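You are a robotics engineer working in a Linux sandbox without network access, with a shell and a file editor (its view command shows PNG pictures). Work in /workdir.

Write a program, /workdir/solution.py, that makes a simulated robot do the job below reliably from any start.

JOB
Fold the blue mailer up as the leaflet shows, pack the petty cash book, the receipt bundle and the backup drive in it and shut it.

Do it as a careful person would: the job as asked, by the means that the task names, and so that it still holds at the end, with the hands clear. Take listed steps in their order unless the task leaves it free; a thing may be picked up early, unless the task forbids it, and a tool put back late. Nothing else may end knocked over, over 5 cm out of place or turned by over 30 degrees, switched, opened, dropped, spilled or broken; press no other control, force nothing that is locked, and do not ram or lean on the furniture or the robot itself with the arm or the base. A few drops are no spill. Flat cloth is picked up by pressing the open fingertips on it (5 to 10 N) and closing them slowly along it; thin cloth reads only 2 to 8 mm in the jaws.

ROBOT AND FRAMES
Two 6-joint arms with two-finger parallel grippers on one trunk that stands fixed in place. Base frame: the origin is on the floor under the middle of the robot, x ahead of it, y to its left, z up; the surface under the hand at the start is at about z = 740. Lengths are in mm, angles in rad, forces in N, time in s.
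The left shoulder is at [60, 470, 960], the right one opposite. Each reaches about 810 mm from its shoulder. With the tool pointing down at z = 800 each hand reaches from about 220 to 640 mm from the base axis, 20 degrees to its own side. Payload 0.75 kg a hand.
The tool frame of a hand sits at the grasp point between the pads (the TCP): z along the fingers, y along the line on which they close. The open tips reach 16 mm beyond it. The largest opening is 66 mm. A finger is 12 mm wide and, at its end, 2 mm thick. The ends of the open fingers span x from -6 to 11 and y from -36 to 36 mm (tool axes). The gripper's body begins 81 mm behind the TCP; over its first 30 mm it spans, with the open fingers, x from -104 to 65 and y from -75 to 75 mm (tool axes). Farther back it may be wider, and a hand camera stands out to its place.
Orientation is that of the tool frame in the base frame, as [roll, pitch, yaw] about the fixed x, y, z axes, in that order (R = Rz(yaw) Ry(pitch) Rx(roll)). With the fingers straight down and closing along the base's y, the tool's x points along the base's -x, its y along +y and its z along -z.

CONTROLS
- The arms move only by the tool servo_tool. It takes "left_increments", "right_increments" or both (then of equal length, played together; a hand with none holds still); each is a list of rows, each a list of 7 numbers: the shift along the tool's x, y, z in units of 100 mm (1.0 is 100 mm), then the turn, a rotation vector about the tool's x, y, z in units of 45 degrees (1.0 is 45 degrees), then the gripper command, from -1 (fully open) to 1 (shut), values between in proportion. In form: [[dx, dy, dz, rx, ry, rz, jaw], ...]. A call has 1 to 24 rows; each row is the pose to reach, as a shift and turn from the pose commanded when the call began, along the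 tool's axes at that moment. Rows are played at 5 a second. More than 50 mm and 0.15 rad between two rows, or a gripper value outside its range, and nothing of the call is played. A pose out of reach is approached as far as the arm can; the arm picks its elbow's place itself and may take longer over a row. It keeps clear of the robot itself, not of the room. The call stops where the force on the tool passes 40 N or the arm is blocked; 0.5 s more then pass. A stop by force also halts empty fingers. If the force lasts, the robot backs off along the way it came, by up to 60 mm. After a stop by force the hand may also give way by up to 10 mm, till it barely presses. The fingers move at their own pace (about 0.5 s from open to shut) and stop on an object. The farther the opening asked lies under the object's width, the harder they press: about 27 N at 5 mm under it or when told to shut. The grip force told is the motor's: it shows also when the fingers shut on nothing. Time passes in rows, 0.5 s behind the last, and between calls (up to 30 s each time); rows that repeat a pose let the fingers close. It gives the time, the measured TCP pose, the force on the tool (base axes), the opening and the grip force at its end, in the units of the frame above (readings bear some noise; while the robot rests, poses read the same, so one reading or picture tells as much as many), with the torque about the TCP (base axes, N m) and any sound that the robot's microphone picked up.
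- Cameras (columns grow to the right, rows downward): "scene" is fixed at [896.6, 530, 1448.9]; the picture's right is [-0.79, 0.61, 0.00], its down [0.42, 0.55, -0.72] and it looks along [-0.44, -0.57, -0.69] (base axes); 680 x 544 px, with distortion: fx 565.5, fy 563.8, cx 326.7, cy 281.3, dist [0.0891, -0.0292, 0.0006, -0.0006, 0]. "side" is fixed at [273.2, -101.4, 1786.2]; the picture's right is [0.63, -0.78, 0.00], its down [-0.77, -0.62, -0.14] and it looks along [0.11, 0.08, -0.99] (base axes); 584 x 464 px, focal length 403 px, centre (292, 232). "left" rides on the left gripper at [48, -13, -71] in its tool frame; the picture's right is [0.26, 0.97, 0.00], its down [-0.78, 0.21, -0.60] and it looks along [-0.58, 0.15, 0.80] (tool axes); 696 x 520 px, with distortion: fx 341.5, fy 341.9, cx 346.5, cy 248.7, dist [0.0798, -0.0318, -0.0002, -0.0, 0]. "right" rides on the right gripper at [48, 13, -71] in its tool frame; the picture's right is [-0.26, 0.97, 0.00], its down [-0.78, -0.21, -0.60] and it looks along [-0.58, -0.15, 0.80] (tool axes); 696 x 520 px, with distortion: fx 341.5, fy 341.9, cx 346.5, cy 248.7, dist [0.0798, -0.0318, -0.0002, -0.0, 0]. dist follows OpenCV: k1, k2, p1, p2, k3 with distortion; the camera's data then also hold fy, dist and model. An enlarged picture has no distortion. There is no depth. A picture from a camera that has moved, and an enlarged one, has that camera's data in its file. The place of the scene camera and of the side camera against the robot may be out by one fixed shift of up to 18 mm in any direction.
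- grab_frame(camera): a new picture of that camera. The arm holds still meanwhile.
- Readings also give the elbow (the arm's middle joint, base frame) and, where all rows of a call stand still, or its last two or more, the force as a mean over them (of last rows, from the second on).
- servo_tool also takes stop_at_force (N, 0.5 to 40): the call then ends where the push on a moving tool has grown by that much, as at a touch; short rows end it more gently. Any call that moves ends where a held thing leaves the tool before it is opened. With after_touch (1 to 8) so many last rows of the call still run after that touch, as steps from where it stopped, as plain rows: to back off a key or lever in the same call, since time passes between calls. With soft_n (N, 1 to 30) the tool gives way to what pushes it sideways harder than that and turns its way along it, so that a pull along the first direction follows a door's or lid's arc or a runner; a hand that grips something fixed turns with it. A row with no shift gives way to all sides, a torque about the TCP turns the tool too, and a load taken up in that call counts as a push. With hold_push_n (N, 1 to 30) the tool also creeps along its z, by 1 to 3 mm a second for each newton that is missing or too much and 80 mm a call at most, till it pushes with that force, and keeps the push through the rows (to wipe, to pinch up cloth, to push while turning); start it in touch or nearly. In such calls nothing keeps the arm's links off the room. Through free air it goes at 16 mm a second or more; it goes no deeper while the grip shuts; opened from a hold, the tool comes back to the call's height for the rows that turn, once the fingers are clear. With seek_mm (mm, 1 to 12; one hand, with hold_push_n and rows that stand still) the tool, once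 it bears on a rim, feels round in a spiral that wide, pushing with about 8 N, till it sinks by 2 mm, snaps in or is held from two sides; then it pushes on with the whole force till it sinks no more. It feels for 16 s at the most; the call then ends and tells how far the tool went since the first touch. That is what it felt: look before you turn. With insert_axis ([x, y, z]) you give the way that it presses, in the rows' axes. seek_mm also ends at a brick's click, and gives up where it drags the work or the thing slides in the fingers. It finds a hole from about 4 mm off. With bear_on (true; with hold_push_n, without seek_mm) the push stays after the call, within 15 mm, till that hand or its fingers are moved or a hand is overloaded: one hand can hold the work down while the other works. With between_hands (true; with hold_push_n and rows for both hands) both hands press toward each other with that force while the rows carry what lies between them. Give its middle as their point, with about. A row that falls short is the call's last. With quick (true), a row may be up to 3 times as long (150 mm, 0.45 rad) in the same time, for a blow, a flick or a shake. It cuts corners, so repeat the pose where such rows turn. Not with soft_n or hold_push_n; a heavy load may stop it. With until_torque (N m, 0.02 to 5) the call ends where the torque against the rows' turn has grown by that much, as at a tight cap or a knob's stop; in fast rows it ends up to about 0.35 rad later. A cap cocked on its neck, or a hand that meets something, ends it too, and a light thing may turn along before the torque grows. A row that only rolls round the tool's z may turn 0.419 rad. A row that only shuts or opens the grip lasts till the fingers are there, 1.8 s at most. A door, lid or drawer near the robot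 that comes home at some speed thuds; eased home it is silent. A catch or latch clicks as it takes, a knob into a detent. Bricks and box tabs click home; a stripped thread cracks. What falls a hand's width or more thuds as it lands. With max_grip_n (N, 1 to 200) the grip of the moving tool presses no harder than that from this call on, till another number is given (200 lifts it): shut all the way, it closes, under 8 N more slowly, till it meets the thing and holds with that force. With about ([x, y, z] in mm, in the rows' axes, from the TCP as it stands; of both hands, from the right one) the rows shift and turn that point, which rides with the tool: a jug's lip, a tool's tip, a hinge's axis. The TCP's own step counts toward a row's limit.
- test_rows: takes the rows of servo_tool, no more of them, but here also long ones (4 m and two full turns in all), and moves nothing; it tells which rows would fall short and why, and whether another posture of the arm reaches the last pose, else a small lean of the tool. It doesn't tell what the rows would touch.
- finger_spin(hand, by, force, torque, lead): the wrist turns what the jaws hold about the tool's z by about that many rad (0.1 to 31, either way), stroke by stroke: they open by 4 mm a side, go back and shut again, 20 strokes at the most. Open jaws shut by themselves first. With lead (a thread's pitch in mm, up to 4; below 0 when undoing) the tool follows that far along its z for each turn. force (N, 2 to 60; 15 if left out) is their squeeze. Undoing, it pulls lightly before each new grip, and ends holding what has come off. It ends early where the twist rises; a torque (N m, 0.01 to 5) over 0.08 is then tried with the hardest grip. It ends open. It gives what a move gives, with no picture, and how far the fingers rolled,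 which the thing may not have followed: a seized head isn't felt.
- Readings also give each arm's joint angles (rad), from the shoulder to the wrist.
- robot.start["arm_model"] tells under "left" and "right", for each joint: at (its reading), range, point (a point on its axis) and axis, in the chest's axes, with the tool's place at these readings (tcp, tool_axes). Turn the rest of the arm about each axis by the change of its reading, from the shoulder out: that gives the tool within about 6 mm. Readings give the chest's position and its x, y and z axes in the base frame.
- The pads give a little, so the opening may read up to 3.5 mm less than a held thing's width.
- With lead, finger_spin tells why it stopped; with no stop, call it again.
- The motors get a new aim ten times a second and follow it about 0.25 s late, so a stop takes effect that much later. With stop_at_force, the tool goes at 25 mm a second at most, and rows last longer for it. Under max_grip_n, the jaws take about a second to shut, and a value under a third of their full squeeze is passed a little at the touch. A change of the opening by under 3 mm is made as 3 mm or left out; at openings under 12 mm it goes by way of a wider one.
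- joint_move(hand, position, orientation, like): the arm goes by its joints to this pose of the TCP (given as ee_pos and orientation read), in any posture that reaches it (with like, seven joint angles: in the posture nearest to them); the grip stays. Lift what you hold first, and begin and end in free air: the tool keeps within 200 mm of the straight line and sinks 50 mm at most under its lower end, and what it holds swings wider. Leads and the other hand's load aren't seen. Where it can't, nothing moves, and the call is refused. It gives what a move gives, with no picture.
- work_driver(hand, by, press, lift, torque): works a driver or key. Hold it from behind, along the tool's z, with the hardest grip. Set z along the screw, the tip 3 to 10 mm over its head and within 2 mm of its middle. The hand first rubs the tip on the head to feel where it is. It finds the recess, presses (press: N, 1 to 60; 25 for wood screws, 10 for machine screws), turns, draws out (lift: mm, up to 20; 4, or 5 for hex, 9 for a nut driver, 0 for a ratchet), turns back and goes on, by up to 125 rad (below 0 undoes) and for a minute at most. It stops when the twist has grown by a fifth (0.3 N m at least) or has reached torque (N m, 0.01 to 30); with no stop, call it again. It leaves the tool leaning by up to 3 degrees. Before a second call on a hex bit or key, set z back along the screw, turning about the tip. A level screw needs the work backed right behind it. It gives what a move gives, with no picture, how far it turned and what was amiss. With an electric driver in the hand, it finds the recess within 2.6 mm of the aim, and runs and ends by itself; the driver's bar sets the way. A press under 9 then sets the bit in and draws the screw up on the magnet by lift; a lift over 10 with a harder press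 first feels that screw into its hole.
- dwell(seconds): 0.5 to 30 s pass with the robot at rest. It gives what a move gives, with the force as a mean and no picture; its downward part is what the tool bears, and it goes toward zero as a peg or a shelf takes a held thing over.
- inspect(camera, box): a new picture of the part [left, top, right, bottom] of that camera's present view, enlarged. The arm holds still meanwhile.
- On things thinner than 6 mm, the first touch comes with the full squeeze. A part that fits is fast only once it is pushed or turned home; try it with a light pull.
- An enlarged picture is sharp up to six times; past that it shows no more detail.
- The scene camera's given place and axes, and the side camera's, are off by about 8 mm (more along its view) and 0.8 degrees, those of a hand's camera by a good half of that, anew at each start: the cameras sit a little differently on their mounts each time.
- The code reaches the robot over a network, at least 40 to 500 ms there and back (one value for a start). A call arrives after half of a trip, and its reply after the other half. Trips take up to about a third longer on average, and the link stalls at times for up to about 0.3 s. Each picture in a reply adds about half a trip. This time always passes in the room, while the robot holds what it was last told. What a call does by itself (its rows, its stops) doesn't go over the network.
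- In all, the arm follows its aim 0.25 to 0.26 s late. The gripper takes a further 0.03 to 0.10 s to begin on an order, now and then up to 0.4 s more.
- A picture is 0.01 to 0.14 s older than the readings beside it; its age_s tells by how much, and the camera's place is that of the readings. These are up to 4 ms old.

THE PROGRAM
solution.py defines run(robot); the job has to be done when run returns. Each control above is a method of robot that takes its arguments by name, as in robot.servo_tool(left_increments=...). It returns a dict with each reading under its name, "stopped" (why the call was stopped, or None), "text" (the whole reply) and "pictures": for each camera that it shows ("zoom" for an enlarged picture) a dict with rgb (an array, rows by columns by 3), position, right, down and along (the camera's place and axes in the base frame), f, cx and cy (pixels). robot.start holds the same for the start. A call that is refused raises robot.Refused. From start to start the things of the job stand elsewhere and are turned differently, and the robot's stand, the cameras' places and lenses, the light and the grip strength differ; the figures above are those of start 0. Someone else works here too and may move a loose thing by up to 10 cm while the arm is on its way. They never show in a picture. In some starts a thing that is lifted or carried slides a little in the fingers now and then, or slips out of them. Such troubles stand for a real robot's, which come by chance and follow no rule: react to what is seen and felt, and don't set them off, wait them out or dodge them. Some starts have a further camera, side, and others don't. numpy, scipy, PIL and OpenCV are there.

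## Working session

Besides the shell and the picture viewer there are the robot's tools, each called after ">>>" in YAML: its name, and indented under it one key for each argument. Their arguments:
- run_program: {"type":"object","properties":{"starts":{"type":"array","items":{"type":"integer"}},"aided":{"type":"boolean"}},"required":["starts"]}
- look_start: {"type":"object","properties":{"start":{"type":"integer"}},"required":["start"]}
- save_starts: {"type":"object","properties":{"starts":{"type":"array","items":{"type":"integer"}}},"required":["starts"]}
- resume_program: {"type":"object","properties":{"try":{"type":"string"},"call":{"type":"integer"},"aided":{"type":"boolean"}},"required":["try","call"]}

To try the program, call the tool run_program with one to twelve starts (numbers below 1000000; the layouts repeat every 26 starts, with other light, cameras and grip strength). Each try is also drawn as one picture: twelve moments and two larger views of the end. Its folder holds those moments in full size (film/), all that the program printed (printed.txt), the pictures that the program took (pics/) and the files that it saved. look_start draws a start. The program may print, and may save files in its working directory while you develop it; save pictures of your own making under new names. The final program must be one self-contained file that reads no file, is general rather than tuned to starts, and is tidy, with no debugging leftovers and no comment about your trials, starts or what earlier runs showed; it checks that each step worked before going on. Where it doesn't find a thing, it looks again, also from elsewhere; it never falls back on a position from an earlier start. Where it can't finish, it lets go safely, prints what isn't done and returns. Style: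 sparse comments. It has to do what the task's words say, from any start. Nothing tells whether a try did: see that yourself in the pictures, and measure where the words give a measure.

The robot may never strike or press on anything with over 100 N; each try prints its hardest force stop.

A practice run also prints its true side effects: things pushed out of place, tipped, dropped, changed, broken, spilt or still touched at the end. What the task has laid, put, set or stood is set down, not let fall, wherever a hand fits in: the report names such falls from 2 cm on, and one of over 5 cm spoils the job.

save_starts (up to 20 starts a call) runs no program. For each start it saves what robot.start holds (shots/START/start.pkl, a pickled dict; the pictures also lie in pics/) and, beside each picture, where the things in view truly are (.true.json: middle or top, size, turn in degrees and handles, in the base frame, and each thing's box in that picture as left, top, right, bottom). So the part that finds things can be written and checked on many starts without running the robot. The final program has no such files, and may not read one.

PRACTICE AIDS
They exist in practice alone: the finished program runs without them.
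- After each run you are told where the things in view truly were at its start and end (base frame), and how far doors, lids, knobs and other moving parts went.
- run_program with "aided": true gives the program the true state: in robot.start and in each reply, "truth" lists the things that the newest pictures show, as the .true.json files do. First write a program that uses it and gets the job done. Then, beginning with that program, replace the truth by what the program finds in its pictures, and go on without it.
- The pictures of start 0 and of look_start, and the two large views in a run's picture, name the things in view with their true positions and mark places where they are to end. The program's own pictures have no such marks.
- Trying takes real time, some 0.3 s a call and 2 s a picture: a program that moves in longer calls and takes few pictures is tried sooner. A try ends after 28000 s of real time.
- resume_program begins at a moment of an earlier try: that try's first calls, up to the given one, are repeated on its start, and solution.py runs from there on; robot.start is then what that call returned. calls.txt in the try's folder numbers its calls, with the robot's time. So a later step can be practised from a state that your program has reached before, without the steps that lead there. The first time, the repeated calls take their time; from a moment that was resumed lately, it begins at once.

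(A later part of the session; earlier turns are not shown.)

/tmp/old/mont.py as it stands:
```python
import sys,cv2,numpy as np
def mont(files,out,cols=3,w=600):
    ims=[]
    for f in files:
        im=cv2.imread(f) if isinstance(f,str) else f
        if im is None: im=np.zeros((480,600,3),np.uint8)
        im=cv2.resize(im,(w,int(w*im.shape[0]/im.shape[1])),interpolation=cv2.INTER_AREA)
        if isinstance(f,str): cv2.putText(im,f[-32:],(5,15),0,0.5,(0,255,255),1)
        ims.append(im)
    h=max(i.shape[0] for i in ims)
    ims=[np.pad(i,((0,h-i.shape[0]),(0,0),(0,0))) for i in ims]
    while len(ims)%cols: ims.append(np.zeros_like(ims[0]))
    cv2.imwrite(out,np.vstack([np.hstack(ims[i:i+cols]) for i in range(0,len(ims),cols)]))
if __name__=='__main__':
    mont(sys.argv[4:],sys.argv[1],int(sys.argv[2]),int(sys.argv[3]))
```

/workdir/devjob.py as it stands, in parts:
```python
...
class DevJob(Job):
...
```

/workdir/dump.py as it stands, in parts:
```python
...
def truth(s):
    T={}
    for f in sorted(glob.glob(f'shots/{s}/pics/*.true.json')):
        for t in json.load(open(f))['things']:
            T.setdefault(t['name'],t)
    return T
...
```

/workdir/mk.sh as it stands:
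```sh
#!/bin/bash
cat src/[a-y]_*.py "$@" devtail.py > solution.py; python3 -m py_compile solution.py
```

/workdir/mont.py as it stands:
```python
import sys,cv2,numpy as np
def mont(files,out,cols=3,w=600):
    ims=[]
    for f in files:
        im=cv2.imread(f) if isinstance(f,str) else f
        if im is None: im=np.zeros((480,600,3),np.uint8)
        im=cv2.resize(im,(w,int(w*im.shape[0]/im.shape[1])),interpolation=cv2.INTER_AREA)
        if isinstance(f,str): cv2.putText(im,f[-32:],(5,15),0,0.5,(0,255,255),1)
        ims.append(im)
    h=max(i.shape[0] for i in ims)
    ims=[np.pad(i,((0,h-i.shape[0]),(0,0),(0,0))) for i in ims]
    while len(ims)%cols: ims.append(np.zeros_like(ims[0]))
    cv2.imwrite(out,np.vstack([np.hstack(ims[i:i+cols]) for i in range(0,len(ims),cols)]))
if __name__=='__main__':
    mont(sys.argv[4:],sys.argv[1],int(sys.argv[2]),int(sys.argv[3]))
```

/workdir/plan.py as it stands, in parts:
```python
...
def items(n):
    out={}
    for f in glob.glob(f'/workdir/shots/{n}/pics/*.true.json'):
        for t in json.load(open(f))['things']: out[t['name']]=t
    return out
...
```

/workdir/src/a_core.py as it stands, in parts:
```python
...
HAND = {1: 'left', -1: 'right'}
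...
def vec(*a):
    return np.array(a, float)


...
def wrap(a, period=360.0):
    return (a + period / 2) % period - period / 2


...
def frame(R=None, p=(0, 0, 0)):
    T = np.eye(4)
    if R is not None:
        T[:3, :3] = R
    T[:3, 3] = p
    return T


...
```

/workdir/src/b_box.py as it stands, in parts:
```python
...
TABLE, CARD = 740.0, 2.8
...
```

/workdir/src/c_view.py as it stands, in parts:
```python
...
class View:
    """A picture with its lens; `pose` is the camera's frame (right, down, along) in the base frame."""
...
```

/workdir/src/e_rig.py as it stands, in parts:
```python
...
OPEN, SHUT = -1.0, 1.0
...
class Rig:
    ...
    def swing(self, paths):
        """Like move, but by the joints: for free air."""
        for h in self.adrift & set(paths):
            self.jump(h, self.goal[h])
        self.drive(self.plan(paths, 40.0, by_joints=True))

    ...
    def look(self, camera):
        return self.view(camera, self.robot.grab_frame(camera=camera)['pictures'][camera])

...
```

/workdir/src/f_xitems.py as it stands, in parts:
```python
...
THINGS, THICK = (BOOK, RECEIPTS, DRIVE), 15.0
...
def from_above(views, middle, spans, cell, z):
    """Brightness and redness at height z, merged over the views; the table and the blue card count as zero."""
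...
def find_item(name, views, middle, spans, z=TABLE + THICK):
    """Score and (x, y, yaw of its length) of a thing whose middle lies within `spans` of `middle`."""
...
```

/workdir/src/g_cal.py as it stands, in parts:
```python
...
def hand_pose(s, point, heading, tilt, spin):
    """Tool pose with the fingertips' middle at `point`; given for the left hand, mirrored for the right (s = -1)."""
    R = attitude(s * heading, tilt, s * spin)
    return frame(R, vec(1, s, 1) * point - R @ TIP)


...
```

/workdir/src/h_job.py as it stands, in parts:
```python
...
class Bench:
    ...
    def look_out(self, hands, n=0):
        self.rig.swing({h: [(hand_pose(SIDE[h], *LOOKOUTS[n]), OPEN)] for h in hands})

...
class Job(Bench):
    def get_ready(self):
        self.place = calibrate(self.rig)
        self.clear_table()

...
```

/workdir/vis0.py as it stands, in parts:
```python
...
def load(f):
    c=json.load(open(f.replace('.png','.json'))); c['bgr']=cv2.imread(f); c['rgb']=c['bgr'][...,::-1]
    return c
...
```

```bash
cd /workdir && cat src/f_track.py
```

```text
# ---------------------------------------------------------------- following the mailer as it is folded

NAMES = list(PANELS)
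PARENT = [NAMES.index(PANELS[name][0] or name) for name in NAMES]
CARRIES = np.eye(len(NAMES), dtype=bool)
for child in range(1, len(NAMES)):
    CARRIES[:, child] |= CARRIES[:, PARENT[child]]
MAP_ORIGIN = vec(-140, -256)
JUMP = 7.0
SCANS = [[[i], [i + 1, i + 2]] if name.startswith('outer') else [[i]]
         for i, name in enumerate(NAMES) if not name.startswith(('floor', 'top', 'inner'))]


def panel_map():
    """Which panel each square millimetre of the flat blank belongs to."""
    labels = np.full((512, 472), -1, np.int16)
    for i, name in enumerate(NAMES):
        cv2.fillPoly(labels, [np.round((PANELS[name][3] - MAP_ORIGIN) * 16).astype(np.int32)], i, shift=4)
    return labels


def panel_at(P):
    u, v = (np.clip(P[..., k] - MAP_ORIGIN[k] + 0.5, 0, PANEL_MAP.shape[1 - k] - 1).astype(np.int16) for k in (0, 1))
    return PANEL_MAP[v, u]


def panel_edges():
    """Samples of all outlines: points, outward normals, panel, and the crease that they lie on (0 for a cut edge)."""
    rims = [rim_samples(PANELS[name][3], 7) for name in NAMES]
    panel = np.concatenate([[i] * len(points) for i, (points, _) in enumerate(rims)])
    points, normals = map(np.vstack, zip(*rims))
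    other, parent = panel_at(points + 1.5 * normals), np.array(PARENT)
    return points, normals, panel, np.select([other < 0, parent[panel] == other, parent[other] == panel], [0, panel, other])


PANEL_MAP = panel_map()
EDGE, EDGE_OUT, EDGE_PANEL, EDGE_CREASE = panel_edges()


def all_frames(states):
    """Panel frames for rows of (x, y, yaw, crease angles)."""
    T = np.tile(np.eye(4), (len(states), len(NAMES), 1, 1))
    for i, name in enumerate(NAMES):
        _, point, axis, _ = PANELS[name]
        R = T[:, i, :3, :3] = Rotation.from_rotvec(np.radians(states[:, [2 + i]]) * (axis if i else Z)).as_matrix()
        if i:
            T[:, i, :3, 3] = point - R @ point
            T[:, i] = T[:, PARENT[i]] @ T[:, i]
        else:
            T[:, 0, :3, 3] = np.c_[states[:, :2], np.full(len(states), TABLE + CARD / 2)]
    return T


def in_sight(T, eye, P):
    """Whether no panel stands between the eye and the points; all are given for several states."""
    R, t = T[..., :3, :3].astype(np.float32), T[..., None, :3, 3].astype(np.float32)
    c, p = (eye.astype(np.float32) - t) @ R, (P[:, None].astype(np.float32) - t) @ R
    behind = (c[..., 2] * p[..., 2] < 0) & (np.abs(p[..., 2]) > 0.3)
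    share = p[..., 2:] / np.where(behind, p[..., 2] - c[..., 2], 1)[..., None]
    hit = panel_at(p[..., :2] + share * (c[..., :2] - p[..., :2]))
    return ~np.any(behind & (hit == np.arange(len(NAMES))[:, None]), 1)


class Outline:
    """The edges `index` as a camera would see them in each of the states, and what its picture shows there."""

    def __init__(self, view, states, T, index, step, count, rigid=False):
        panel, crease, eye = EDGE_PANEL[index], EDGE_CREASE[index], view.pose[:3, 3]
        R, t = T[..., :3, :3][:, panel], T[..., :3, 3][:, panel]
        face = np.sign(np.sum((eye - t) * R[..., 2], -1, keepdims=True)) * CARD / 2
        fold = np.where(crease > 0, states[:, 2 + crease], 0)
        out = np.einsum('kmij,mj->kmi', R, EDGE_OUT[index])
        mitre = np.tan(np.radians(np.clip(fold, -100, 100)) / 2)[..., None]
        self.points = P = t + np.einsum('kmij,mj->kmi', R, EDGE[index]) + face * (R[..., 2] - mitre * out)
        depth = (P - eye) @ view.pose[:3, 2]
        scale = view.focal[0] / np.maximum(depth, 20)
        self.pixels = px = view.project(P)
        along, across = view.project(P + np.cross(R[..., 2], out)) - px, view.project(P + out) - px
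        length = np.linalg.norm(along, axis=-1) + 1e-9
        n = along[..., ::-1] * (1, -1) / length[..., None]
        width = np.sum(n * across, -1)
        self.normals = n = n * np.sign(width)[..., None]
        self.spacing = np.maximum(step * scale, 1.2)
        line = px[..., None, :] + (n * self.spacing[..., None])[..., None, :] * np.arange(-count - 1, count + 2)[:, None]
        tint, light, hidden = np.moveaxis(sample(view.signs, line.reshape(len(T), -1, 2)).reshape(*line.shape[:3], 3), -1, 0)
        card = np.clip((tint - 0.1) / 0.12, 0, 1)
        cut = np.clip((tint[..., :-2] - tint[..., 2:]) / 0.22, 0, None)
        shade = np.abs(light[..., :-2] - light[..., 2:]) / 0.3 * card[..., 2:]
        self.strength = np.maximum(cut, np.minimum(shade, 0.6 + 0.1 * shade)) * np.maximum(card[..., :-2], 0.0)
        self.card = card[..., :count + 1].max(-1)
        seen = in_sight(T[:1], eye, P[:1]) if rigid else in_sight(T, eye, P)
        self.weight = (seen * (depth > 30) * view.shows(px, 4) * (hidden.max(-1) < 0.1) * np.minimum(length / scale, 1)
                       * np.clip(np.abs(width) / scale / 0.15 - 0.6, 0, 1)
                       * np.where(crease > 0, np.clip(np.abs(fold) / 60 - 0.3, 0, 0.5), 1))

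    def score(self):
        taper = 1 - 0.5 * np.linspace(-1, 1, self.strength.shape[-1]) ** 2
        return np.sum(self.weight * (np.max(np.minimum(self.strength, 1) * taper, -1) + 0.4 * self.card - 0.7), -1)


def scores(views, states, index, step, rigid=False):
    """How well each state fits the pictures; card under the table counts against it."""
    out = []
    for part in np.array_split(states, 1 + len(states) // 300):
        T = all_frames(part)
        outlines = [Outline(view, part, T, index, step, 2, rigid) for view in views]
        out.append(sum(o.score() for o in outlines) - np.clip(TABLE - 4 - outlines[0].points[..., 2].min(1), 0, None))
    return np.concatenate(out)


def edges_of(panels, without, most):
    """Edge samples of the panels and what hangs on them, but for what hangs on the creases `without`."""
    index = np.flatnonzero((CARRIES[panels].any(0) & ~CARRIES[without].any(0))[EDGE_PANEL])
    return index[::1 + len(index) // most]


def grid_of(*axes):
    return np.stack(np.meshgrid(*axes), -1).reshape(-1, len(axes))


def scan_place(views, state, doubtful, spans, steps):
    grid = grid_of(*[np.arange(-a, a + 0.1, b) for a, b in zip(spans, steps)])
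    states = state + np.pad(grid[np.argsort(np.abs(grid / steps).sum(1))], ((0, 0), (0, len(CREASES))))
    state = states[scores(views, states, edges_of([0], doubtful, 160), 0.4 * steps[0], True).argmax()]
    return refine(views, state, np.r_[8, 8, 3, np.ones(len(CREASES))], (2,))[0]


def scan_creases(views, state, groups, spreads, doubtful):
    """The likeliest angles of groups of creases that bend alike; far from the expected ones only on clear evidence."""
    axes, ways, own = [], np.zeros((len(groups), len(state))), sum(groups, [])
    index = edges_of(own, [i for i in doubtful if i > max(own)], 90)
    for group, way in zip(groups, ways):
        way[np.add(group, 2)] = 1 / len(group)
        step = np.degrees(3.5 / np.ptp(EDGE[index] @ np.cross(Z, PANELS[NAMES[group[0]]][2])))
        offsets = np.arange(-int(220 / step), int(220 / step)) * step
        axes.append(offsets[(np.abs(state @ way + offsets / len(group) - 40) < 80) | (offsets == 0)])
    grid = grid_of(*axes)
    states = state + grid @ ways
    costs = 1.5 * np.abs(grid / [spreads[2 + group[-1]] for group in groups]).sum(1)
    values = scores(views, states, index, 1.2)
    return states[np.argmax(values - np.where(values > JUMP, np.minimum(costs, JUMP), costs))]


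def refine(views, state, spreads, steps):
    """Draws the model's edges onto those in the pictures; gives the state, and for each panel how much of the
    outline that it carries was found and how much should have been."""
    index, size, expected = np.arange(len(EDGE)), len(state), state
    prior = np.r_[spreads, np.tile([1.5, 1.5], len(views))] ** -2.0
    for step in steps:
        T, parts = all_frames(state[None]), []
        for k, view in enumerate(views):
            o = Outline(view, state[None], T, index, step, 5)
            P, n, strength, ticks = o.points[0], o.normals[0], o.strength[0], np.arange(-5.0, 6)
            offset, best = peaks(strength * (1 - 0.012 * ticks ** 2), ticks)
            sure = np.clip(strength[index, best] * 2 - 0.7, 0, 1) * (np.abs(offset) < 4.5)
            pull = np.stack([np.sum((view.project(P + d) - o.pixels[0]) * n, 1) for d in np.eye(3)], 1)
            J = np.zeros((len(P), len(prior)))
            J[:, :2], J[:, size + 2 * k:size + 2 * k + 2] = pull[:, :2], n
            for i, name in enumerate(NAMES):
                _, point, axis, _ = PANELS[name]
                arm = np.cross(T[0, i, :3, :3] @ (axis if i else Z), P - apply(T[0, i], point if i else np.zeros(3)))
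                J[:, 2 + i] = np.radians(np.sum(pull * arm, 1)) * CARRIES[i, EDGE_PANEL]
            noise = np.hypot(np.linalg.norm(pull, axis=1) * max(step, 0.6), 0.6)
            part = J / noise[:, None], offset * o.spacing[0] / noise, o.weight[0], sure
            parts.append([a[o.weight[0] > 0] for a in part])
        J, miss, shown, sure = map(np.concatenate, zip(*parts))
        gap, change = np.pad(expected - state, (0, 2 * len(views))), np.zeros(len(prior))
        for _ in range(6):
            w = 0.3 * shown * sure / (1 + (miss - J @ change) ** 2) ** 1.5
            change = np.linalg.solve(J.T @ (J * w[:, None]) + np.diag(prior), J.T @ (w * miss) + prior * gap)
        state = state + change[:size]
    telling = np.minimum(np.abs(J[:, 2:size]) / 0.4, 1)
    return state, (shown * sure * (np.abs(miss - J @ change) < 2)) @ telling, shown @ telling


def track(views, state, spreads, far=False):
    """Place and crease angles of the mailer, starting from what they should be, give or take `spreads`."""
    doubtful = [i for i in range(1, len(NAMES)) if spreads[2 + i] > 8]
    moved = scan_place(views, state, doubtful, *(((150, 150, 36), (10, 10, 3)) if far else ((24, 24, 7.5), (8, 8, 2.5))))
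    fits = []
    for guess in (moved, state)[:1 + np.any(np.abs(moved - state)[:3] > (4, 4, 1.5))]:
        for groups in SCANS:
            for part in [groups] if groups[0][0] in doubtful else [[group] for group in groups]:
                if spreads[2 + part[0][0]] > 1:
                    guess = scan_creases(views, guess, part, spreads, doubtful)
        fits.append(refine(views, guess, np.minimum(spreads, 6), (1.6, 1.0, 0.6, 0.6)))
    return fits[scores(views, np.array([fit[0] for fit in fits]), np.arange(len(EDGE)), 0.7).argmax()]
```

```bash
cd /workdir && cat > e22.py <<'E'
def experiment(robot):
    job=DevJob(robot); job.get_ready(); rig=job.rig; out=[]
    for name in THINGS[::-1]:
        x,y,yaw=job.items[name]; s=1 if y>0 else -1; h=HAND[s]; sc=[]
        for spin in (-40,0,45,90,130):
            try:
                rig.swing({h:[(hand_pose(s,vec(x,s*y,TABLE+115),0,0,spin)@frame(None,30*X),OPEN)]})
            except Failed as e: sc.append('X'); continue
            v=rig.look(h); score,place=find_item(name,[v],(x,y),(30,30)); t=robot.truth[name]
            out.append((name,spin,v,job.items[name],t)); sc.append(f'{score:.2f}')
        job.look_out([h]); print(name,job.items[name].round(),*sc)
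    pickle.dump([(n,sp,v.__dict__,p,t) for n,sp,v,p,t in out],open('hover.pkl','wb'))
E
./mk.sh devjob.py e22.py
```

```text
(no output)
```

>>> run_program:
  starts: [11,13,26,16]
  aided: true

```text
start 11: the program ran to its end; ended at 163 s after 112 calls; force stops 0; side effects: none; picture: runs/052_start11/film.png
truly, at the start (base frame, mm): blue mailer middle [298.0, -14.0, 741.0], turned -79.0 degrees; petty cash book middle [631.0, -244.0, 748.0], turned -77.0 degrees; blue mailer inside top [302.0, -13.0, 743.0], turned -79.0 degrees; receipt bundle middle [498.0, -290.0, 748.0], turned 160.0 degrees; backup drive middle [634.0, 226.0, 748.0], turned -5.0 degrees; blue mailer right inner wall middle [339.0, -228.0, 741.0], turned to 0.0 degrees (shut 90.0, open 0.0); blue mailer right wall top middle [332.0, -191.0, 741.0], turned to 0.0 degrees (shut 90.0, open 0.0); blue mailer right outer wall middle [325.0, -154.0, 741.0], turned to 0.0 degrees (shut 90.0, open 0.0); blue mailer right back ear middle [422.0, -128.0, 741.0], turned to 0.0 degrees (shut 90.0, open 0.0); blue mailer left back ear middle [371.0, 137.0, 741.0], turned to 0.0 degrees (shut 90.0, open 0.0); blue mailer right front ear middle [226.0, -165.0, 741.0], turned to -0.0 degrees (shut 90.0, open 0.0); blue mailer left outer wall middle [272.0, 127.0, 741.0], turned to 0.0 degrees (shut 90.0, open 0.0); blue mailer left wall top middle [265.0, 164.0, 741.0], turned to 0.0 degrees (shut 90.0, open 0.0); blue mailer back wall middle [398.0, 5.0, 741.0], turned to -0.0 degrees (shut 90.0, open 0.0); blue mailer left inner wall middle [258.0, 201.0, 741.0], turned to 0.0 degrees (shut 90.0, open 0.0); blue mailer left lid wing middle [474.0, 145.0, 741.0], turned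 to 0.0 degrees (shut 90.0, open 0.0)
truly, at the end (base frame, mm): blue mailer middle [298.0, -14.0, 741.0], turned -79.0 degrees; petty cash book middle [442.0, -475.0, 748.0], turned -92.0 degrees; blue mailer inside top [302.0, -13.0, 743.0], turned -79.0 degrees; receipt bundle middle [294.0, -470.0, 748.0], turned 155.0 degrees; backup drive middle [444.0, 458.0, 748.0], turned 11.0 degrees; blue mailer right inner wall middle [339.0, -228.0, 741.0], turned to 0.0 degrees (shut 90.0, open 0.0); blue mailer left inner wall middle [258.0, 201.0, 741.0], turned to 0.0 degrees (shut 90.0, open 0.0); blue mailer right wall top middle [332.0, -191.0, 741.0], turned to 0.0 degrees (shut 90.0, open 0.0); blue mailer right front ear middle [226.0, -165.0, 741.0], turned to -0.0 degrees (shut 90.0, open 0.0); blue mailer left wall top middle [265.0, 164.0, 741.0], turned to 0.0 degrees (shut 90.0, open 0.0); blue mailer right outer wall middle [325.0, -154.0, 741.0], turned to 0.0 degrees (shut 90.0, open 0.0); blue mailer left outer wall middle [272.0, 127.0, 741.0], turned to 0.0 degrees (shut 90.0, open 0.0); blue mailer left back ear middle [371.0, 137.0, 741.0], turned to 0.0 degrees (shut 90.0, open 0.0); signing cloth middle [604.0, -496.0, 759.0], its own corners [[501.0, -462.0, 744.0], [564.0, -514.0, 741.0], [695.0, -543.0, 748.0], [670.0, -402.0, 743.0]], 25% lying open; blue mailer right back ear middle [422.0, -128.0, 741.0], turned to 0.0 degrees (shut 90.0, open 0.0); blue mailer left front ear middle [175.0, 100.0, 741.0], turned to -0.0 degrees (shut 90.0, open 0.0)
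truly, parts that move: blue mailer right inner wall turns from 90 (shut) to 0 (open) degrees: 0 at the start, 0 to 0 on the way, 0 at the end; blue mailer right wall top turns from 90 (shut) to 0 (open) degrees: 0 at the start, 0 to 0 on the way, 0 at the end; blue mailer right outer wall turns from 90 (shut) to 0 (open) degrees: 0 at the start, 0 to 0 on the way, 0 at the end; blue mailer right back ear turns from 90 (shut) to 0 (open) degrees: 0 at the start, 0 to 0 on the way, 0 at the end; blue mailer left back ear turns from 90 (shut) to 0 (open) degrees: 0 at the start, 0 to 0 on the way, 0 at the end; blue mailer right front ear turns from 90 (shut) to 0 (open) degrees: -0 at the start, -0 to -0 on the way, -0 at the end; blue mailer left outer wall turns from 90 (shut) to 0 (open) degrees: 0 at the start, 0 to 0 on the way, 0 at the end; blue mailer left wall top turns from 90 (shut) to 0 (open) degrees: 0 at the start, 0 to 0 on the way, 0 at the end
backup drive [436. 454. 100.] 0.36 0.53 0.73 0.76 0.80
receipt bundle [ 288. -474.   64.] 0.49 0.52 0.60 0.55 0.55
petty cash book [ 435. -479.   -3.] 0.70 0.77 0.82 0.79 0.82

start 13: the program ran to its end; ended at 158 s after 106 calls; force stops 0; side effects: none; picture: runs/052_start13/film.png
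truly, at the start (base frame, mm): blue mailer middle [284.0, -116.0, 741.0], turned -62.0 degrees; petty cash book middle [547.0, -309.0, 748.0], turned 100.0 degrees; blue mailer inside top [288.0, -114.0, 743.0], turned -62.0 degrees; receipt bundle middle [431.0, -443.0, 748.0], turned -170.0 degrees; backup drive middle [618.0, 174.0, 748.0], turned 160.0 degrees; blue mailer left back ear middle [308.0, 50.0, 741.0], turned to 0.0 degrees (shut 90.0, open 0.0); blue mailer left outer wall middle [216.0, 10.0, 741.0], turned to 0.0 degrees (shut 90.0, open 0.0); blue mailer back wall middle [373.0, -68.0, 741.0], turned to -0.0 degrees (shut 90.0, open 0.0); blue mailer left wall top middle [198.0, 43.0, 741.0], turned to 0.0 degrees (shut 90.0, open 0.0); blue mailer left inner wall middle [180.0, 76.0, 741.0], turned to 0.0 degrees (shut 90.0, open 0.0); blue mailer left lid wing middle [403.0, 88.0, 741.0], turned to 0.0 degrees (shut 90.0, open 0.0); blue mailer left front ear middle [132.0, -45.0, 741.0], turned to -0.0 degrees (shut 90.0, open 0.0); blue mailer lid middle [460.0, -21.0, 741.0], turned to 0.0 degrees (shut 90.0, open 0.0); blue mailer front wall middle [196.0, -164.0, 741.0], turned to 0.0 degrees (shut 90.0, open 0.0); blue mailer right back ear middle [436.0, -187.0, 741.0], turned to 0.0 degrees (shut 90.0, open 0.0); blue mailer right outer wall middle [352.0, -242.0, 741.0], turned to 0.0 degrees (shut 90.0, open 0.0)
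truly, at the end (base frame, mm): blue mailer middle [273.0, -113.0, 742.0], turned -66.0 degrees; petty cash book middle [456.0, -460.0, 748.0], turned 105.0 degrees; blue mailer inside top [277.0, -112.0, 743.0], turned -66.0 degrees; receipt bundle middle [298.0, -480.0, 748.0], turned 166.0 degrees; backup drive middle [435.0, 385.0, 748.0], turned 165.0 degrees; blue mailer right front ear middle [237.0, -277.0, 742.0], turned to 0.0 degrees (shut 90.0, open 0.0); blue mailer right inner wall middle [362.0, -312.0, 742.0], turned to -0.0 degrees (shut 90.0, open 0.0); blue mailer right wall top middle [347.0, -278.0, 742.0], turned to -0.0 degrees (shut 90.0, open 0.0); blue mailer right outer wall middle [332.0, -244.0, 742.0], turned to 0.0 degrees (shut 90.0, open 0.0); blue mailer right back ear middle [419.0, -196.0, 742.0], turned to 0.0 degrees (shut 90.0, open 0.0); blue mailer front wall middle [181.0, -154.0, 741.0], turned to 0.0 degrees (shut 90.0, open 0.0); blue mailer left inner wall middle [184.0, 86.0, 742.0], turned to -0.0 degrees (shut 90.0, open 0.0)
truly, parts that move: blue mailer left back ear turns from 90 (shut) to 0 (open) degrees: 0 at the start, 0 to 0 on the way, 0 at the end; blue mailer left outer wall turns from 90 (shut) to 0 (open) degrees: 0 at the start, 0 to 0 on the way, 0 at the end; blue mailer back wall turns from 90 (shut) to 0 (open) degrees: -0 at the start, -0 to -0 on the way, -0 at the end; blue mailer left wall top turns from 90 (shut) to 0 (open) degrees: 0 at the start, 0 to 0 on the way, -0 at the end; blue mailer left inner wall turns from 90 (shut) to 0 (open) degrees: 0 at the start, 0 to 0 on the way, -0 at the end; blue mailer left lid wing turns from 90 (shut) to 0 (open) degrees: 0 at the start, 0 to 0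 on the way, 0 at the end; blue mailer left front ear turns from 90 (shut) to 0 (open) degrees: -0 at the start, -0 to -0 on the way, -0 at the end; blue mailer lid turns from 90 (shut) to 0 (open) degrees: 0 at the start, 0 to 0 on the way, 0 at the end
backup drive [432. 380.  80.] 0.32 0.43 0.76 0.75 0.77
receipt bundle [ 294. -482.   74.] 0.55 0.52 0.56 0.50 0.53
petty cash book [ 450. -464.  194.] 0.76 0.78 0.78 0.77 0.78

start 26: the program ran to its end; ended at 162 s after 116 calls; force stops 0; side effects: none; picture: runs/052_start26/film.png
truly, at the start (base frame, mm): blue mailer middle [327.0, 29.0, 741.0], turned -94.0 degrees; petty cash book middle [589.0, -198.0, 748.0], turned 42.0 degrees; blue mailer inside top [331.0, 28.0, 743.0], turned -94.0 degrees; receipt bundle middle [451.0, -220.0, 748.0], turned 59.0 degrees; backup drive middle [578.0, 288.0, 748.0], turned -13.0 degrees; blue mailer left wall top middle [341.0, 209.0, 741.0], turned to 0.0 degrees (shut 90.0, open 0.0); blue mailer left outer wall middle [338.0, 171.0, 741.0], turned to 0.0 degrees (shut 90.0, open 0.0); blue mailer left inner wall middle [344.0, 246.0, 741.0], turned to 0.0 degrees (shut 90.0, open 0.0); blue mailer left back ear middle [437.0, 156.0, 741.0], turned to 0.0 degrees (shut 90.0, open 0.0); blue mailer left front ear middle [238.0, 171.0, 741.0], turned to -0.0 degrees (shut 90.0, open 0.0); blue mailer left lid wing middle [537.0, 136.0, 741.0], turned to 0.0 degrees (shut 90.0, open 0.0); blue mailer back wall middle [428.0, 21.0, 741.0], turned to -0.0 degrees (shut 90.0, open 0.0); blue mailer right outer wall middle [317.0, -114.0, 741.0], turned to 0.0 degrees (shut 90.0, open 0.0); blue mailer right front ear middle [218.0, -98.0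, 741.0], turned to -0.0 degrees (shut 90.0, open 0.0); blue mailer right wall top middle [314.0, -152.0, 741.0], turned to 0.0 degrees (shut 90.0, open 0.0); blue mailer front wall middle [227.0, 36.0, 741.0], turned to 0.0 degrees (shut 90.0, open 0.0)
truly, at the end (base frame, mm): blue mailer middle [327.0, 29.0, 741.0], turned -94.0 degrees; petty cash book middle [440.0, -445.0, 748.0], turned 26.0 degrees; blue mailer inside top [331.0, 28.0, 743.0], turned -94.0 degrees; receipt bundle middle [286.0, -452.0, 748.0], turned 32.0 degrees; backup drive middle [448.0, 470.0, 748.0], turned -4.0 degrees; blue mailer left inner wall middle [344.0, 246.0, 741.0], turned to 0.0 degrees (shut 90.0, open 0.0); blue mailer left wall top middle [341.0, 209.0, 741.0], turned to 0.0 degrees (shut 90.0, open 0.0); blue mailer right inner wall middle [311.0, -189.0, 741.0], turned to 0.0 degrees (shut 90.0, open 0.0); blue mailer left front ear middle [238.0, 171.0, 741.0], turned to -0.0 degrees (shut 90.0, open 0.0); blue mailer left outer wall middle [338.0, 171.0, 741.0], turned to 0.0 degrees (shut 90.0, open 0.0); blue mailer right wall top middle [314.0, -152.0, 741.0], turned to 0.0 degrees (shut 90.0, open 0.0); blue mailer right outer wall middle [317.0, -114.0, 741.0], turned to 0.0 degrees (shut 90.0, open 0.0); blue mailer left back ear middle [437.0, 156.0, 741.0], turned to 0.0 degrees (shut 90.0, open 0.0); signing cloth middle [604.0, -446.0, 759.0], its own corners [[500.0, -405.0, 745.0], [564.0, -464.0, 741.0], [695.0, -493.0, 748.0], [670.0, -352.0, 743.0]], 26% lying open; blue mailer right front ear middle [218.0, -98.0, 741.0], turned to -0.0 degrees (shut 90.0, open 0.0); blue mailer right back ear middle [417.0, -113.0, 741.0], turned to 0.0 degrees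 (shut 90.0, open 0.0)
truly, parts that move: blue mailer left wall top turns from 90 (shut) to 0 (open) degrees: 0 at the start, 0 to 0 on the way, 0 at the end; blue mailer left outer wall turns from 90 (shut) to 0 (open) degrees: 0 at the start, 0 to 0 on the way, 0 at the end; blue mailer left inner wall turns from 90 (shut) to 0 (open) degrees: 0 at the start, 0 to 0 on the way, 0 at the end; blue mailer left back ear turns from 90 (shut) to 0 (open) degrees: 0 at the start, 0 to 0 on the way, 0 at the end; blue mailer left front ear turns from 90 (shut) to 0 (open) degrees: -0 at the start, -0 to -0 on the way, -0 at the end; blue mailer left lid wing turns from 90 (shut) to 0 (open) degrees: 0 at the start, 0 to 0 on the way, 0 at the end; blue mailer back wall turns from 90 (shut) to 0 (open) degrees: -0 at the start, -0 to -0 on the way, -0 at the end; blue mailer right outer wall turns from 90 (shut) to 0 (open) degrees: 0 at the start, 0 to 0 on the way, 0 at the end
backup drive [439. 476.  86.] 0.36 0.39 0.70 0.76 0.79
receipt bundle [ 289. -446.  123.] 0.55 0.58 0.65 0.62 0.63
petty cash book [ 440. -439.  117.] 0.68 0.71 0.82 0.82 0.82

start 16: the program ran to its end; ended at 139 s after 103 calls; force stops 0; side effects: none; picture: runs/052_start16/film.png
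truly, at the start (base frame, mm): blue mailer middle [310.0, -78.0, 741.0], turned -74.0 degrees; petty cash book middle [659.0, -300.0, 748.0], turned 110.0 degrees; blue mailer inside top [313.0, -77.0, 743.0], turned -74.0 degrees; receipt bundle middle [484.0, -442.0, 748.0], turned -7.0 degrees; backup drive middle [675.0, 164.0, 748.0], turned 21.0 degrees; blue mailer right inner wall middle [368.0, -288.0, 741.0], turned to 0.0 degrees (shut 90.0, open 0.0); blue mailer right wall top middle [358.0, -252.0, 741.0], turned to 0.0 degrees (shut 90.0, open 0.0); blue mailer right outer wall middle [348.0, -216.0, 741.0], turned to 0.0 degrees (shut 90.0, open 0.0); blue mailer left outer wall middle [271.0, 60.0, 741.0], turned to 0.0 degrees (shut 90.0, open 0.0); blue mailer left wall top middle [261.0, 96.0, 741.0], turned to 0.0 degrees (shut 90.0, open 0.0); blue mailer left back ear middle [370.0, 79.0, 741.0], turned to 0.0 degrees (shut 90.0, open 0.0); blue mailer left inner wall middle [251.0, 132.0, 741.0], turned to 0.0 degrees (shut 90.0, open 0.0); blue mailer right front ear middle [250.0, -235.0, 741.0], turned to -0.0 degrees (shut 90.0, open 0.0); blue mailer left front ear middle [177.0, 25.0, 741.0], turned to -0.0 degrees (shut 90.0, open 0.0); blue mailer right back ear middle [442.0, -181.0, 741.0], turned to 0.0 degrees (shut 90.0, open 0.0); blue mailer back wall middle [407.0, -51.0, 741.0], turned to -0.0 degrees (shut 90.0, open 0.0)
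truly, at the end (base frame, mm): blue mailer middle [310.0, -78.0, 741.0], turned -74.0 degrees; petty cash book middle [443.0, -473.0, 748.0], turned 100.0 degrees; blue mailer inside top [313.0, -77.0, 743.0], turned -74.0 degrees; receipt bundle middle [297.0, -480.0, 748.0], turned -29.0 degrees; backup drive middle [439.0, 415.0, 748.0], turned 34.0 degrees; blue mailer right inner wall middle [368.0, -288.0, 741.0], turned to 0.0 degrees (shut 90.0, open 0.0); blue mailer right front ear middle [250.0, -235.0, 741.0], turned to -0.0 degrees (shut 90.0, open 0.0); blue mailer right wall top middle [358.0, -252.0, 741.0], turned to 0.0 degrees (shut 90.0, open 0.0); blue mailer right outer wall middle [348.0, -216.0, 741.0], turned to 0.0 degrees (shut 90.0, open 0.0); blue mailer left inner wall middle [251.0, 132.0, 741.0], turned to 0.0 degrees (shut 90.0, open 0.0); blue mailer right back ear middle [442.0, -181.0, 741.0], turned to 0.0 degrees (shut 90.0, open 0.0); blue mailer front wall middle [213.0, -105.0, 741.0], turned to 0.0 degrees (shut 90.0, open 0.0); blue mailer left wall top middle [261.0, 96.0, 741.0], turned to 0.0 degrees (shut 90.0, open 0.0)
truly, parts that move: blue mailer right inner wall turns from 90 (shut) to 0 (open) degrees: 0 at the start, 0 to 0 on the way, 0 at the end; blue mailer right wall top turns from 90 (shut) to 0 (open) degrees: 0 at the start, 0 to 0 on the way, 0 at the end; blue mailer right outer wall turns from 90 (shut) to 0 (open) degrees: 0 at the start, 0 to 0 on the way, 0 at the end; blue mailer left outer wall turns from 90 (shut) to 0 (open) degrees: 0 at the start, 0 to 0 on the way, 0 at the end; blue mailer left wall top turns from 90 (shut) to 0 (open) degrees: 0 at the start, 0 to 0 on the way, 0 at the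 end; blue mailer left back ear turns from 90 (shut) to 0 (open) degrees: 0 at the start, 0 to 0 on the way, 0 at the end; blue mailer left inner wall turns from 90 (shut) to 0 (open) degrees: 0 at the start, 0 to 0 on the way, 0 at the end; blue mailer right front ear turns from 90 (shut) to 0 (open) degrees: -0 at the start, -0 to -0 on the way, -0 at the end
backup drive [432. 410. 123.] 0.38 0.51 0.73 0.77 0.79
receipt bundle [ 294. -483.   62.] 0.54 0.54 0.55 0.49 0.55
petty cash book [ 439. -477.  188.] 0.74 0.78 0.81 0.79 0.80
```

```bash
cd /workdir && cat > it4.py <<'E'
from dev import *
rows=[]
for st in (11,13):
    H=pickle.load(open(f'runs/052_start{st}/hover.pkl','rb')); r=[];r2=[]
    for n,sp,d,p,t in H[:3]+[H[5],H[8]]:
        v=View.__new__(View); v.__dict__.update(d)
        im=cv2.resize(np.ascontiguousarray(v.rgb[...,::-1]).astype(np.uint8),(376,280)); r.append(im)
        pts,pic=from_above([v],p[:2],np.array([98,98]),1.0,TABLE+THICK)
        g=np.clip(128+100*pic[...,0],0,255).astype(np.uint8); r2.append(cv2.resize(np.dstack([g,g,np.clip(g+80*pic[...,1],0,255).astype(np.uint8)]),(376,280)))
    rows+= [np.hstack(r),np.hstack(r2)]
cv2.imwrite('tmp/ob.png',np.vstack(rows))
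E
python3 it4.py
```

```text
(no output)
```

View /workdir/tmp/ob.png

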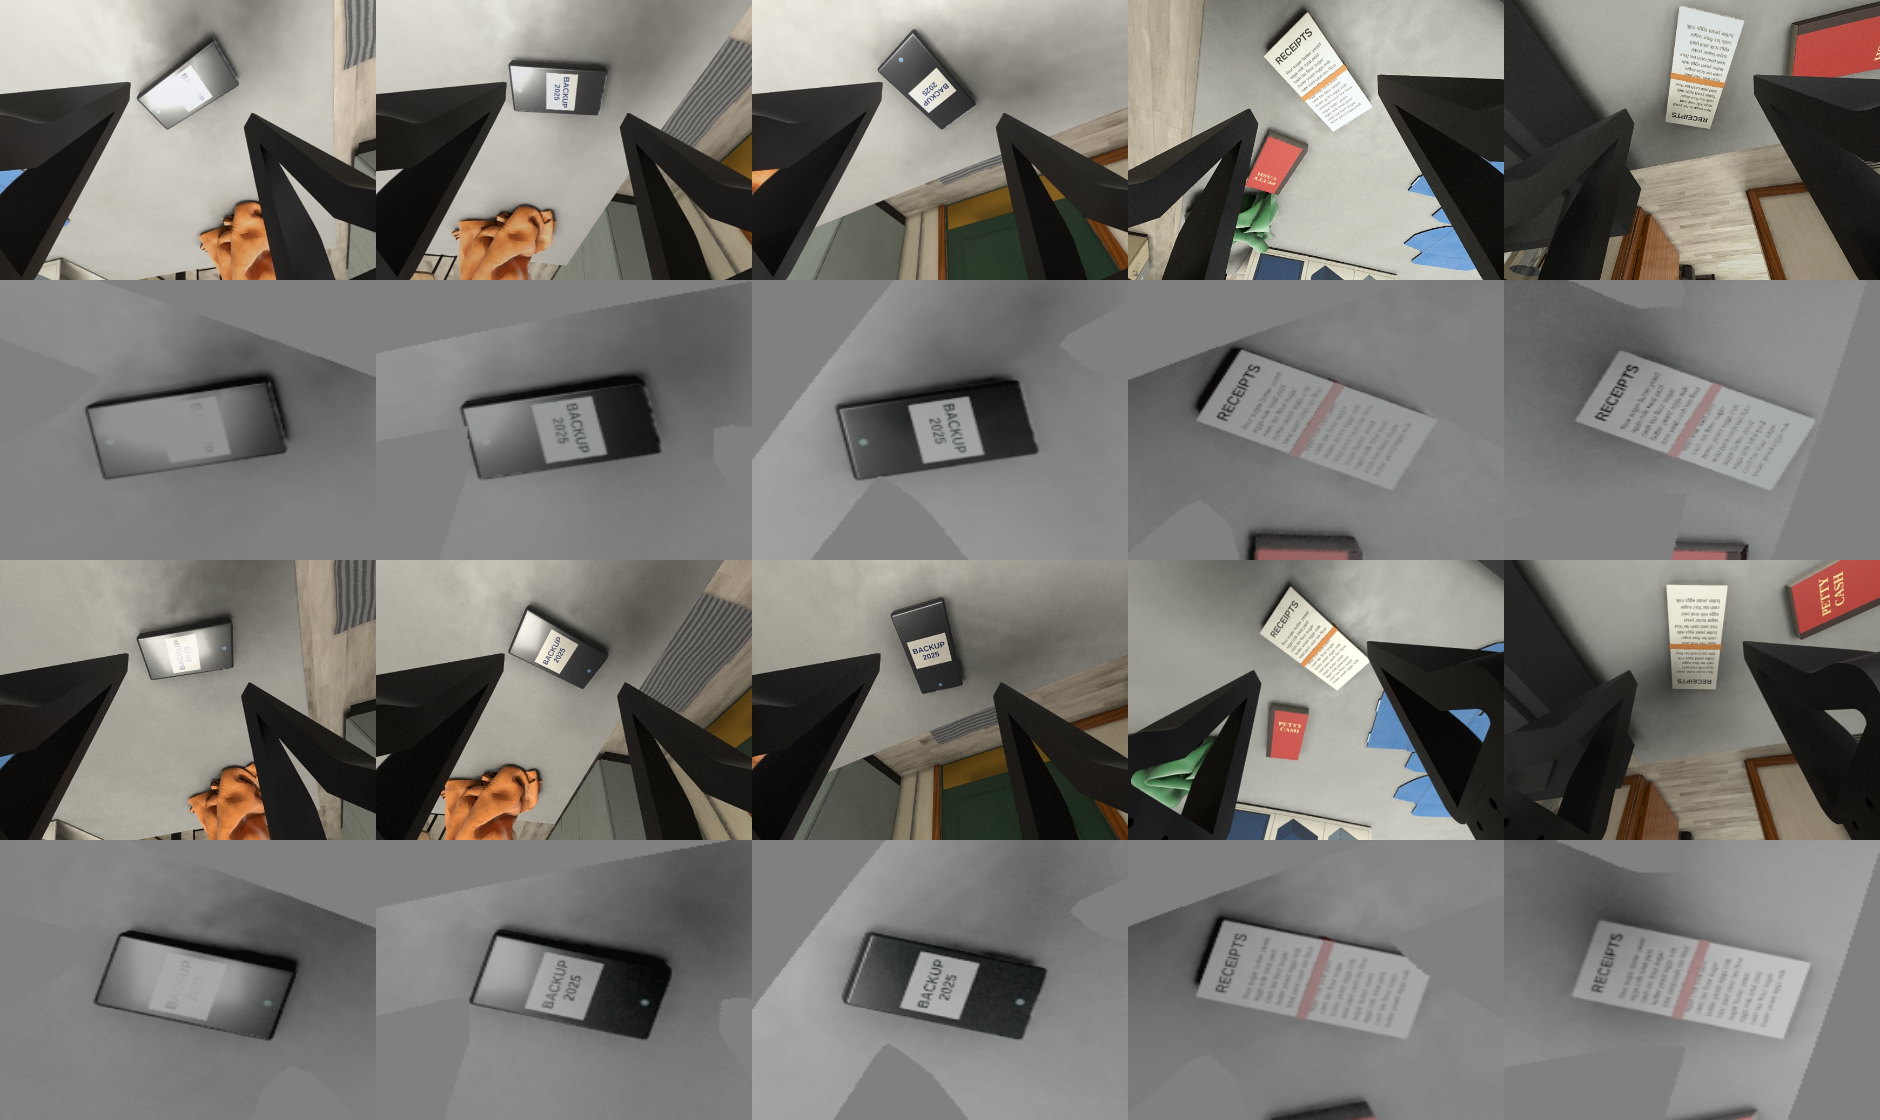

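```bash
cd /workdir && cat > it5.py <<'E'
from dev import *
for st in (11,13,26,16):
    H=pickle.load(open(f'runs/052_start{st}/hover.pkl','rb')); o={}
    for n,sp,d,p,t in H:
        v=View.__new__(View); v.__dict__.update(d)
        sc,pl=find_item(n,[v],p[:2],(30,30))
        o.setdefault(n,[]).append(f"{sc:.2f}{np.round([*(pl[:2]-t['centre'][:2]),wrap(pl[2]-t['yaw']-90,180)]).astype(int)}")
    for n in o: print(st,n[:6],*o[n])
    print(open(f'runs/052_start{st}/trace.txt').readline())
E
python3 it5.py; grep -h "gripped\|took\|  set" runs/05[01]_start*/trace.txt | grep -v tuck | cut -c1-140 | head -60
```

```text
11 backup 0.36[-5 -2  2] 0.53[-4 -2 -1] 0.73[-2 -1  0] 0.76[-2 -1  0] 0.80[-1  0  0]
11 receip 0.49[-6 -3  0] 0.52[-6 -3  0] 0.60[-6 -3  0] 0.55[-6 -2  0] 0.55[-5 -2 -1]
11 petty  0.70[ -6 -10   0] 0.77[-7 -4  0] 0.82[-6 -3 -1] 0.79[-5 -2  0] 0.82[-5 -2  0]
59 cal [294.5 -17.   10.5] gauge [-3.9 -3.5 -0.2] cams ['scene', 'side'] of ['scene', 'right', 'left', 'side']

13 backup 0.32[  2  22 -88] 0.43[-1 -3  0] 0.76[ 0 -4  0] 0.75[ 1 -5  0] 0.77[ 2 -5  0]
13 receip 0.55[-4 -2 -2] 0.52[-4 -2 -2] 0.56[-4 -3  0] 0.50[-4 -2  0] 0.53[-4 -2  0]
13 petty  0.76[-5 -4  0] 0.78[-5 -4  0] 0.78[-6 -4  0] 0.77[-5 -3  0] 0.78[-5 -4  0]
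60 cal [ 283.5 -117.4   27.7] gauge [-0.8 -1.4 -0.6] cams ['scene', 'side'] of ['scene', 'right', 'left', 'side']

26 backup 0.36[ -8  29 -86] 0.39[-6  7 -3] 0.70[-5  7  1] 0.76[-4  7  1] 0.79[-4  6  1]
26 receip 0.55[3 5 1] 0.58[3 4 1] 0.65[4 4 1] 0.62[4 4 1] 0.63[4 4 1]
26 petty  0.68[2 4 1] 0.71[2 4 1] 0.82[3 5 1] 0.82[4 4 1] 0.82[4 4 1]
60 cal [328.8  30.5  -4. ] gauge [1.5 1.7 0.3] cams ['scene', 'side'] of ['scene', 'right', 'left', 'side']

16 backup 0.38[-2 -1 -1] 0.51[-3 -2 -1] 0.73[-3 -1 -1] 0.77[-3 -1  0] 0.79[-2  0 -1]
16 receip 0.54[-2 -3  0] 0.54[-3 -3  0] 0.55[-3 -3  0] 0.49[-3 -3  0] 0.55[-2 -3  0]
16 petty  0.74[-3 -4  0] 0.78[-3 -3  0] 0.81[-2 -3  0] 0.79[-2 -3  0] 0.80[-2 -3  0]
52 cal [310.3 -81.8  15.2] gauge [ 0.6 -3.9 -0.4] cams ['side'] of ['scene', 'right', 'left', 'side']

1022   gripped [410 5 7.8] wingL=-2 |r p[ -22 -381    3] m[ 0  0 -1] F[1 0 9] w55 #61
    took p[ 437 -381  158]e[-2  0  0] z771 t0
1037   set [414 6 7.9]  |r p[ -7 -12   6] m[2 1 1] F[-5 -6  5] w55 #62
1060   gripped [410 5 7.8]  |r p[-173 -386    2] m[ 0  0 -2] F[0 0 5] w55 #64
    took r[ 286 -404  157]e[-4  1  0] z774 t0
1073   set [410 5 7.8]  |r p[ -8 -12  24] m[1 0 4] F[ 4  6 15] w55 #65
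1097   gripped [410 5 7.8]  |l p[ 87 475   4] m[1 1 0] F[0 0 3] w54 #67
    took b[434 482  37]e[-2 -2  0] z774 t0
1112   set [410 5 7.8]  |l p[-9 11 36] m[ 0 -1  2] F[-7  9  3] w54 #68
990   gripped [415 -1 -0.5] wingL=-2 |r p[  32 -472    3] m[-1 -2 -1] F[0 0 6] w55 #73
    took p[ 438 -477    0]e[-3  3 -1] z773 t0
1001   set [416 -1 0.0]  |r p[ -7 -11   7] m[2 1 2] F[0 2 4] w55 #74
1021   gripped [413 -2 -0.3] front=89 lid=-2 |r p[-118 -469    3] m[-1  1 -1] F[ 3 -1  8] w55 #76
    took r[ 287 -475   64]e[-1  1  0] z773 t0
1031   set [413 -2 -0.3]  |r p[ -9 -12  22] m[0 0 2] F[-2 -3  8] w55 #77
    took b[434 455 102]e[-4  0  0] z748 t0
    took b[435 455 100]e[-3  0 -2] z748 t0
    took b[434 455 102]e[-4  0  0] z748 t0
    took b[434 455 102]e[-4  0  0] z748 t0
    took b[434 455 102]e[-4  0  0] z748 t0
952   gripped [402 3 -1.0]  |r p[  48 -459    3] m[ 1 -1 -1] F[3 0 6] w55 #83
    took p[ 437 -458  350]e[ 1 -1  0] z773 t0
963   set [404 4 -0.8]  |r p[ -6 -10   7] m[3 2 2] F[-1 -2  5] w55 #84
978   gripped [402 4 -1.2] lid=-1 |r p[-101 -463    3] m[-1  0 -1] F[ 0 -2  5] w55 #86
    took r[ 289 -459  117]e[-3 -1  0] z774 t0
987   set [402 3 -1.1]  |r p[ -7 -13  21] m[ 2 -1  2] F[1 2 7] w55 #87
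1011   gripped [402 3 -1.1]  |l p[ 19 476   2] m[-2 -1 -2] F[-1 -1  4] w54 #89
    took b[433 478  46]e[5 2 0] z774 t0
1021   set [402 4 -1.2]  |l p[-9 11 38] m[ 0 -1  3] F[-7  9  4] w54 #90
1017   gripped [407 -1 -1.0]  |r p[  58 -460    4] m[-2  1  0] F[3 1 8] w55 #73
    took p[ 452 -466  190]e[-3 -4 -1] z774 t0
1029   set [408 -1 -0.8]  |r p[ -7 -11   7] m[2 1 2] F[1 3 4] w55 #74
1048   gripped [406 -1 -1.0] lid=-1 |r p[ -97 -481    3] m[-1  1 -1] F[1 0 5] w55 #76
    took r[ 294 -483   70]e[-5 -1 -1] z774 t0
1059   set [406 -1 -0.9]  |r p[ -7 -12  22] m[2 0 2] F[-4 -5  7] w55 #77
    took b[432 380  80]e[-3 -4  5] z748 t0
    took b[440 377  73]e[ 5 -7 -2] z748 t0
1121   gripped [406 -1 -1.0]  |l p[ 24 392   3] m[ 0  1 -1] F[1 0 6] w54 #85
    took b[439 386  76]e[4 1 0] z775 t0
1131   set [406 -1 -1.1]  |l p[-10  11  39] m[-2 -1  4] F[-7 10  3] w54 #86
952   gripped [402 8 -0.6] wingL=-2 |r p[  42 -448    6] m[2 1 2] F[4 0 8] w55 #71
    took p[ 441 -439  114]e[2 3 0] z771 t1
963   set [402 8 -0.6]  |r p[ -8 -11   7] m[1 1 2] F[-1 -2  4] w55 #72
985   gripped [399 8 -1.2] lid=-2 |r p[-104 -460    3] m[-1  0 -1] F[ 1 -1  5] w55 #74
    took r[ 291 -449   22]e[2 0 0] z774 t0
996   set [399 8 -1.1]  |r p[ -7 -13  21] m[ 2 -1  1] F[-1 -2  3] w55 #75
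    took b[441 474  83]e[-10   4  -2] z748 t0
    took b[447 475  87]e[-4  5  2] z748 t0
    took b[447 475  87]e[-4  5  2] z748 t0
    took b[447 475  87]e[-4  5  2] z748 t0
    took b[447 475  87]e[-4  5  2] z748 t0
929   gripped [406 0 -1.3]  |r p[  48 -417    3] m[-1  0 -1] F[ 1 -1  5] w55 #70
    took p[ 443 -421  108]e[ 0  0 -2] z777 t0
939   set [406 0 -1.6]  |r p[ -9 -12   6] m[0 0 1] F[1 2 1] w55 #71
958   gripped [401 -2 -1.8] front=89 lid=-2 |r p[ -94 -435    3] m[ 1 -1 -1] F[ 3 -1  7] w55 #73
    took r[ 290 -434  120]e[0 0 0] z775 t0
970   set [401 -2 -1.8] back=89 |r p[ -8 -12  21] m[1 0 1] F[-2 -4  5] w55 #74
991   gripped [400 -2 -1.9]  |l p[ 33 481   2] m[-1  0 -2] F[-3  1  5] w54 #76
    took b[455 475  54]e[4 2 0] z774 t1
1002   set [400 -2 -1.8]  |l p[-10  10  38] m[-1 -2  3] F[-8 10  4] w54 #77
```

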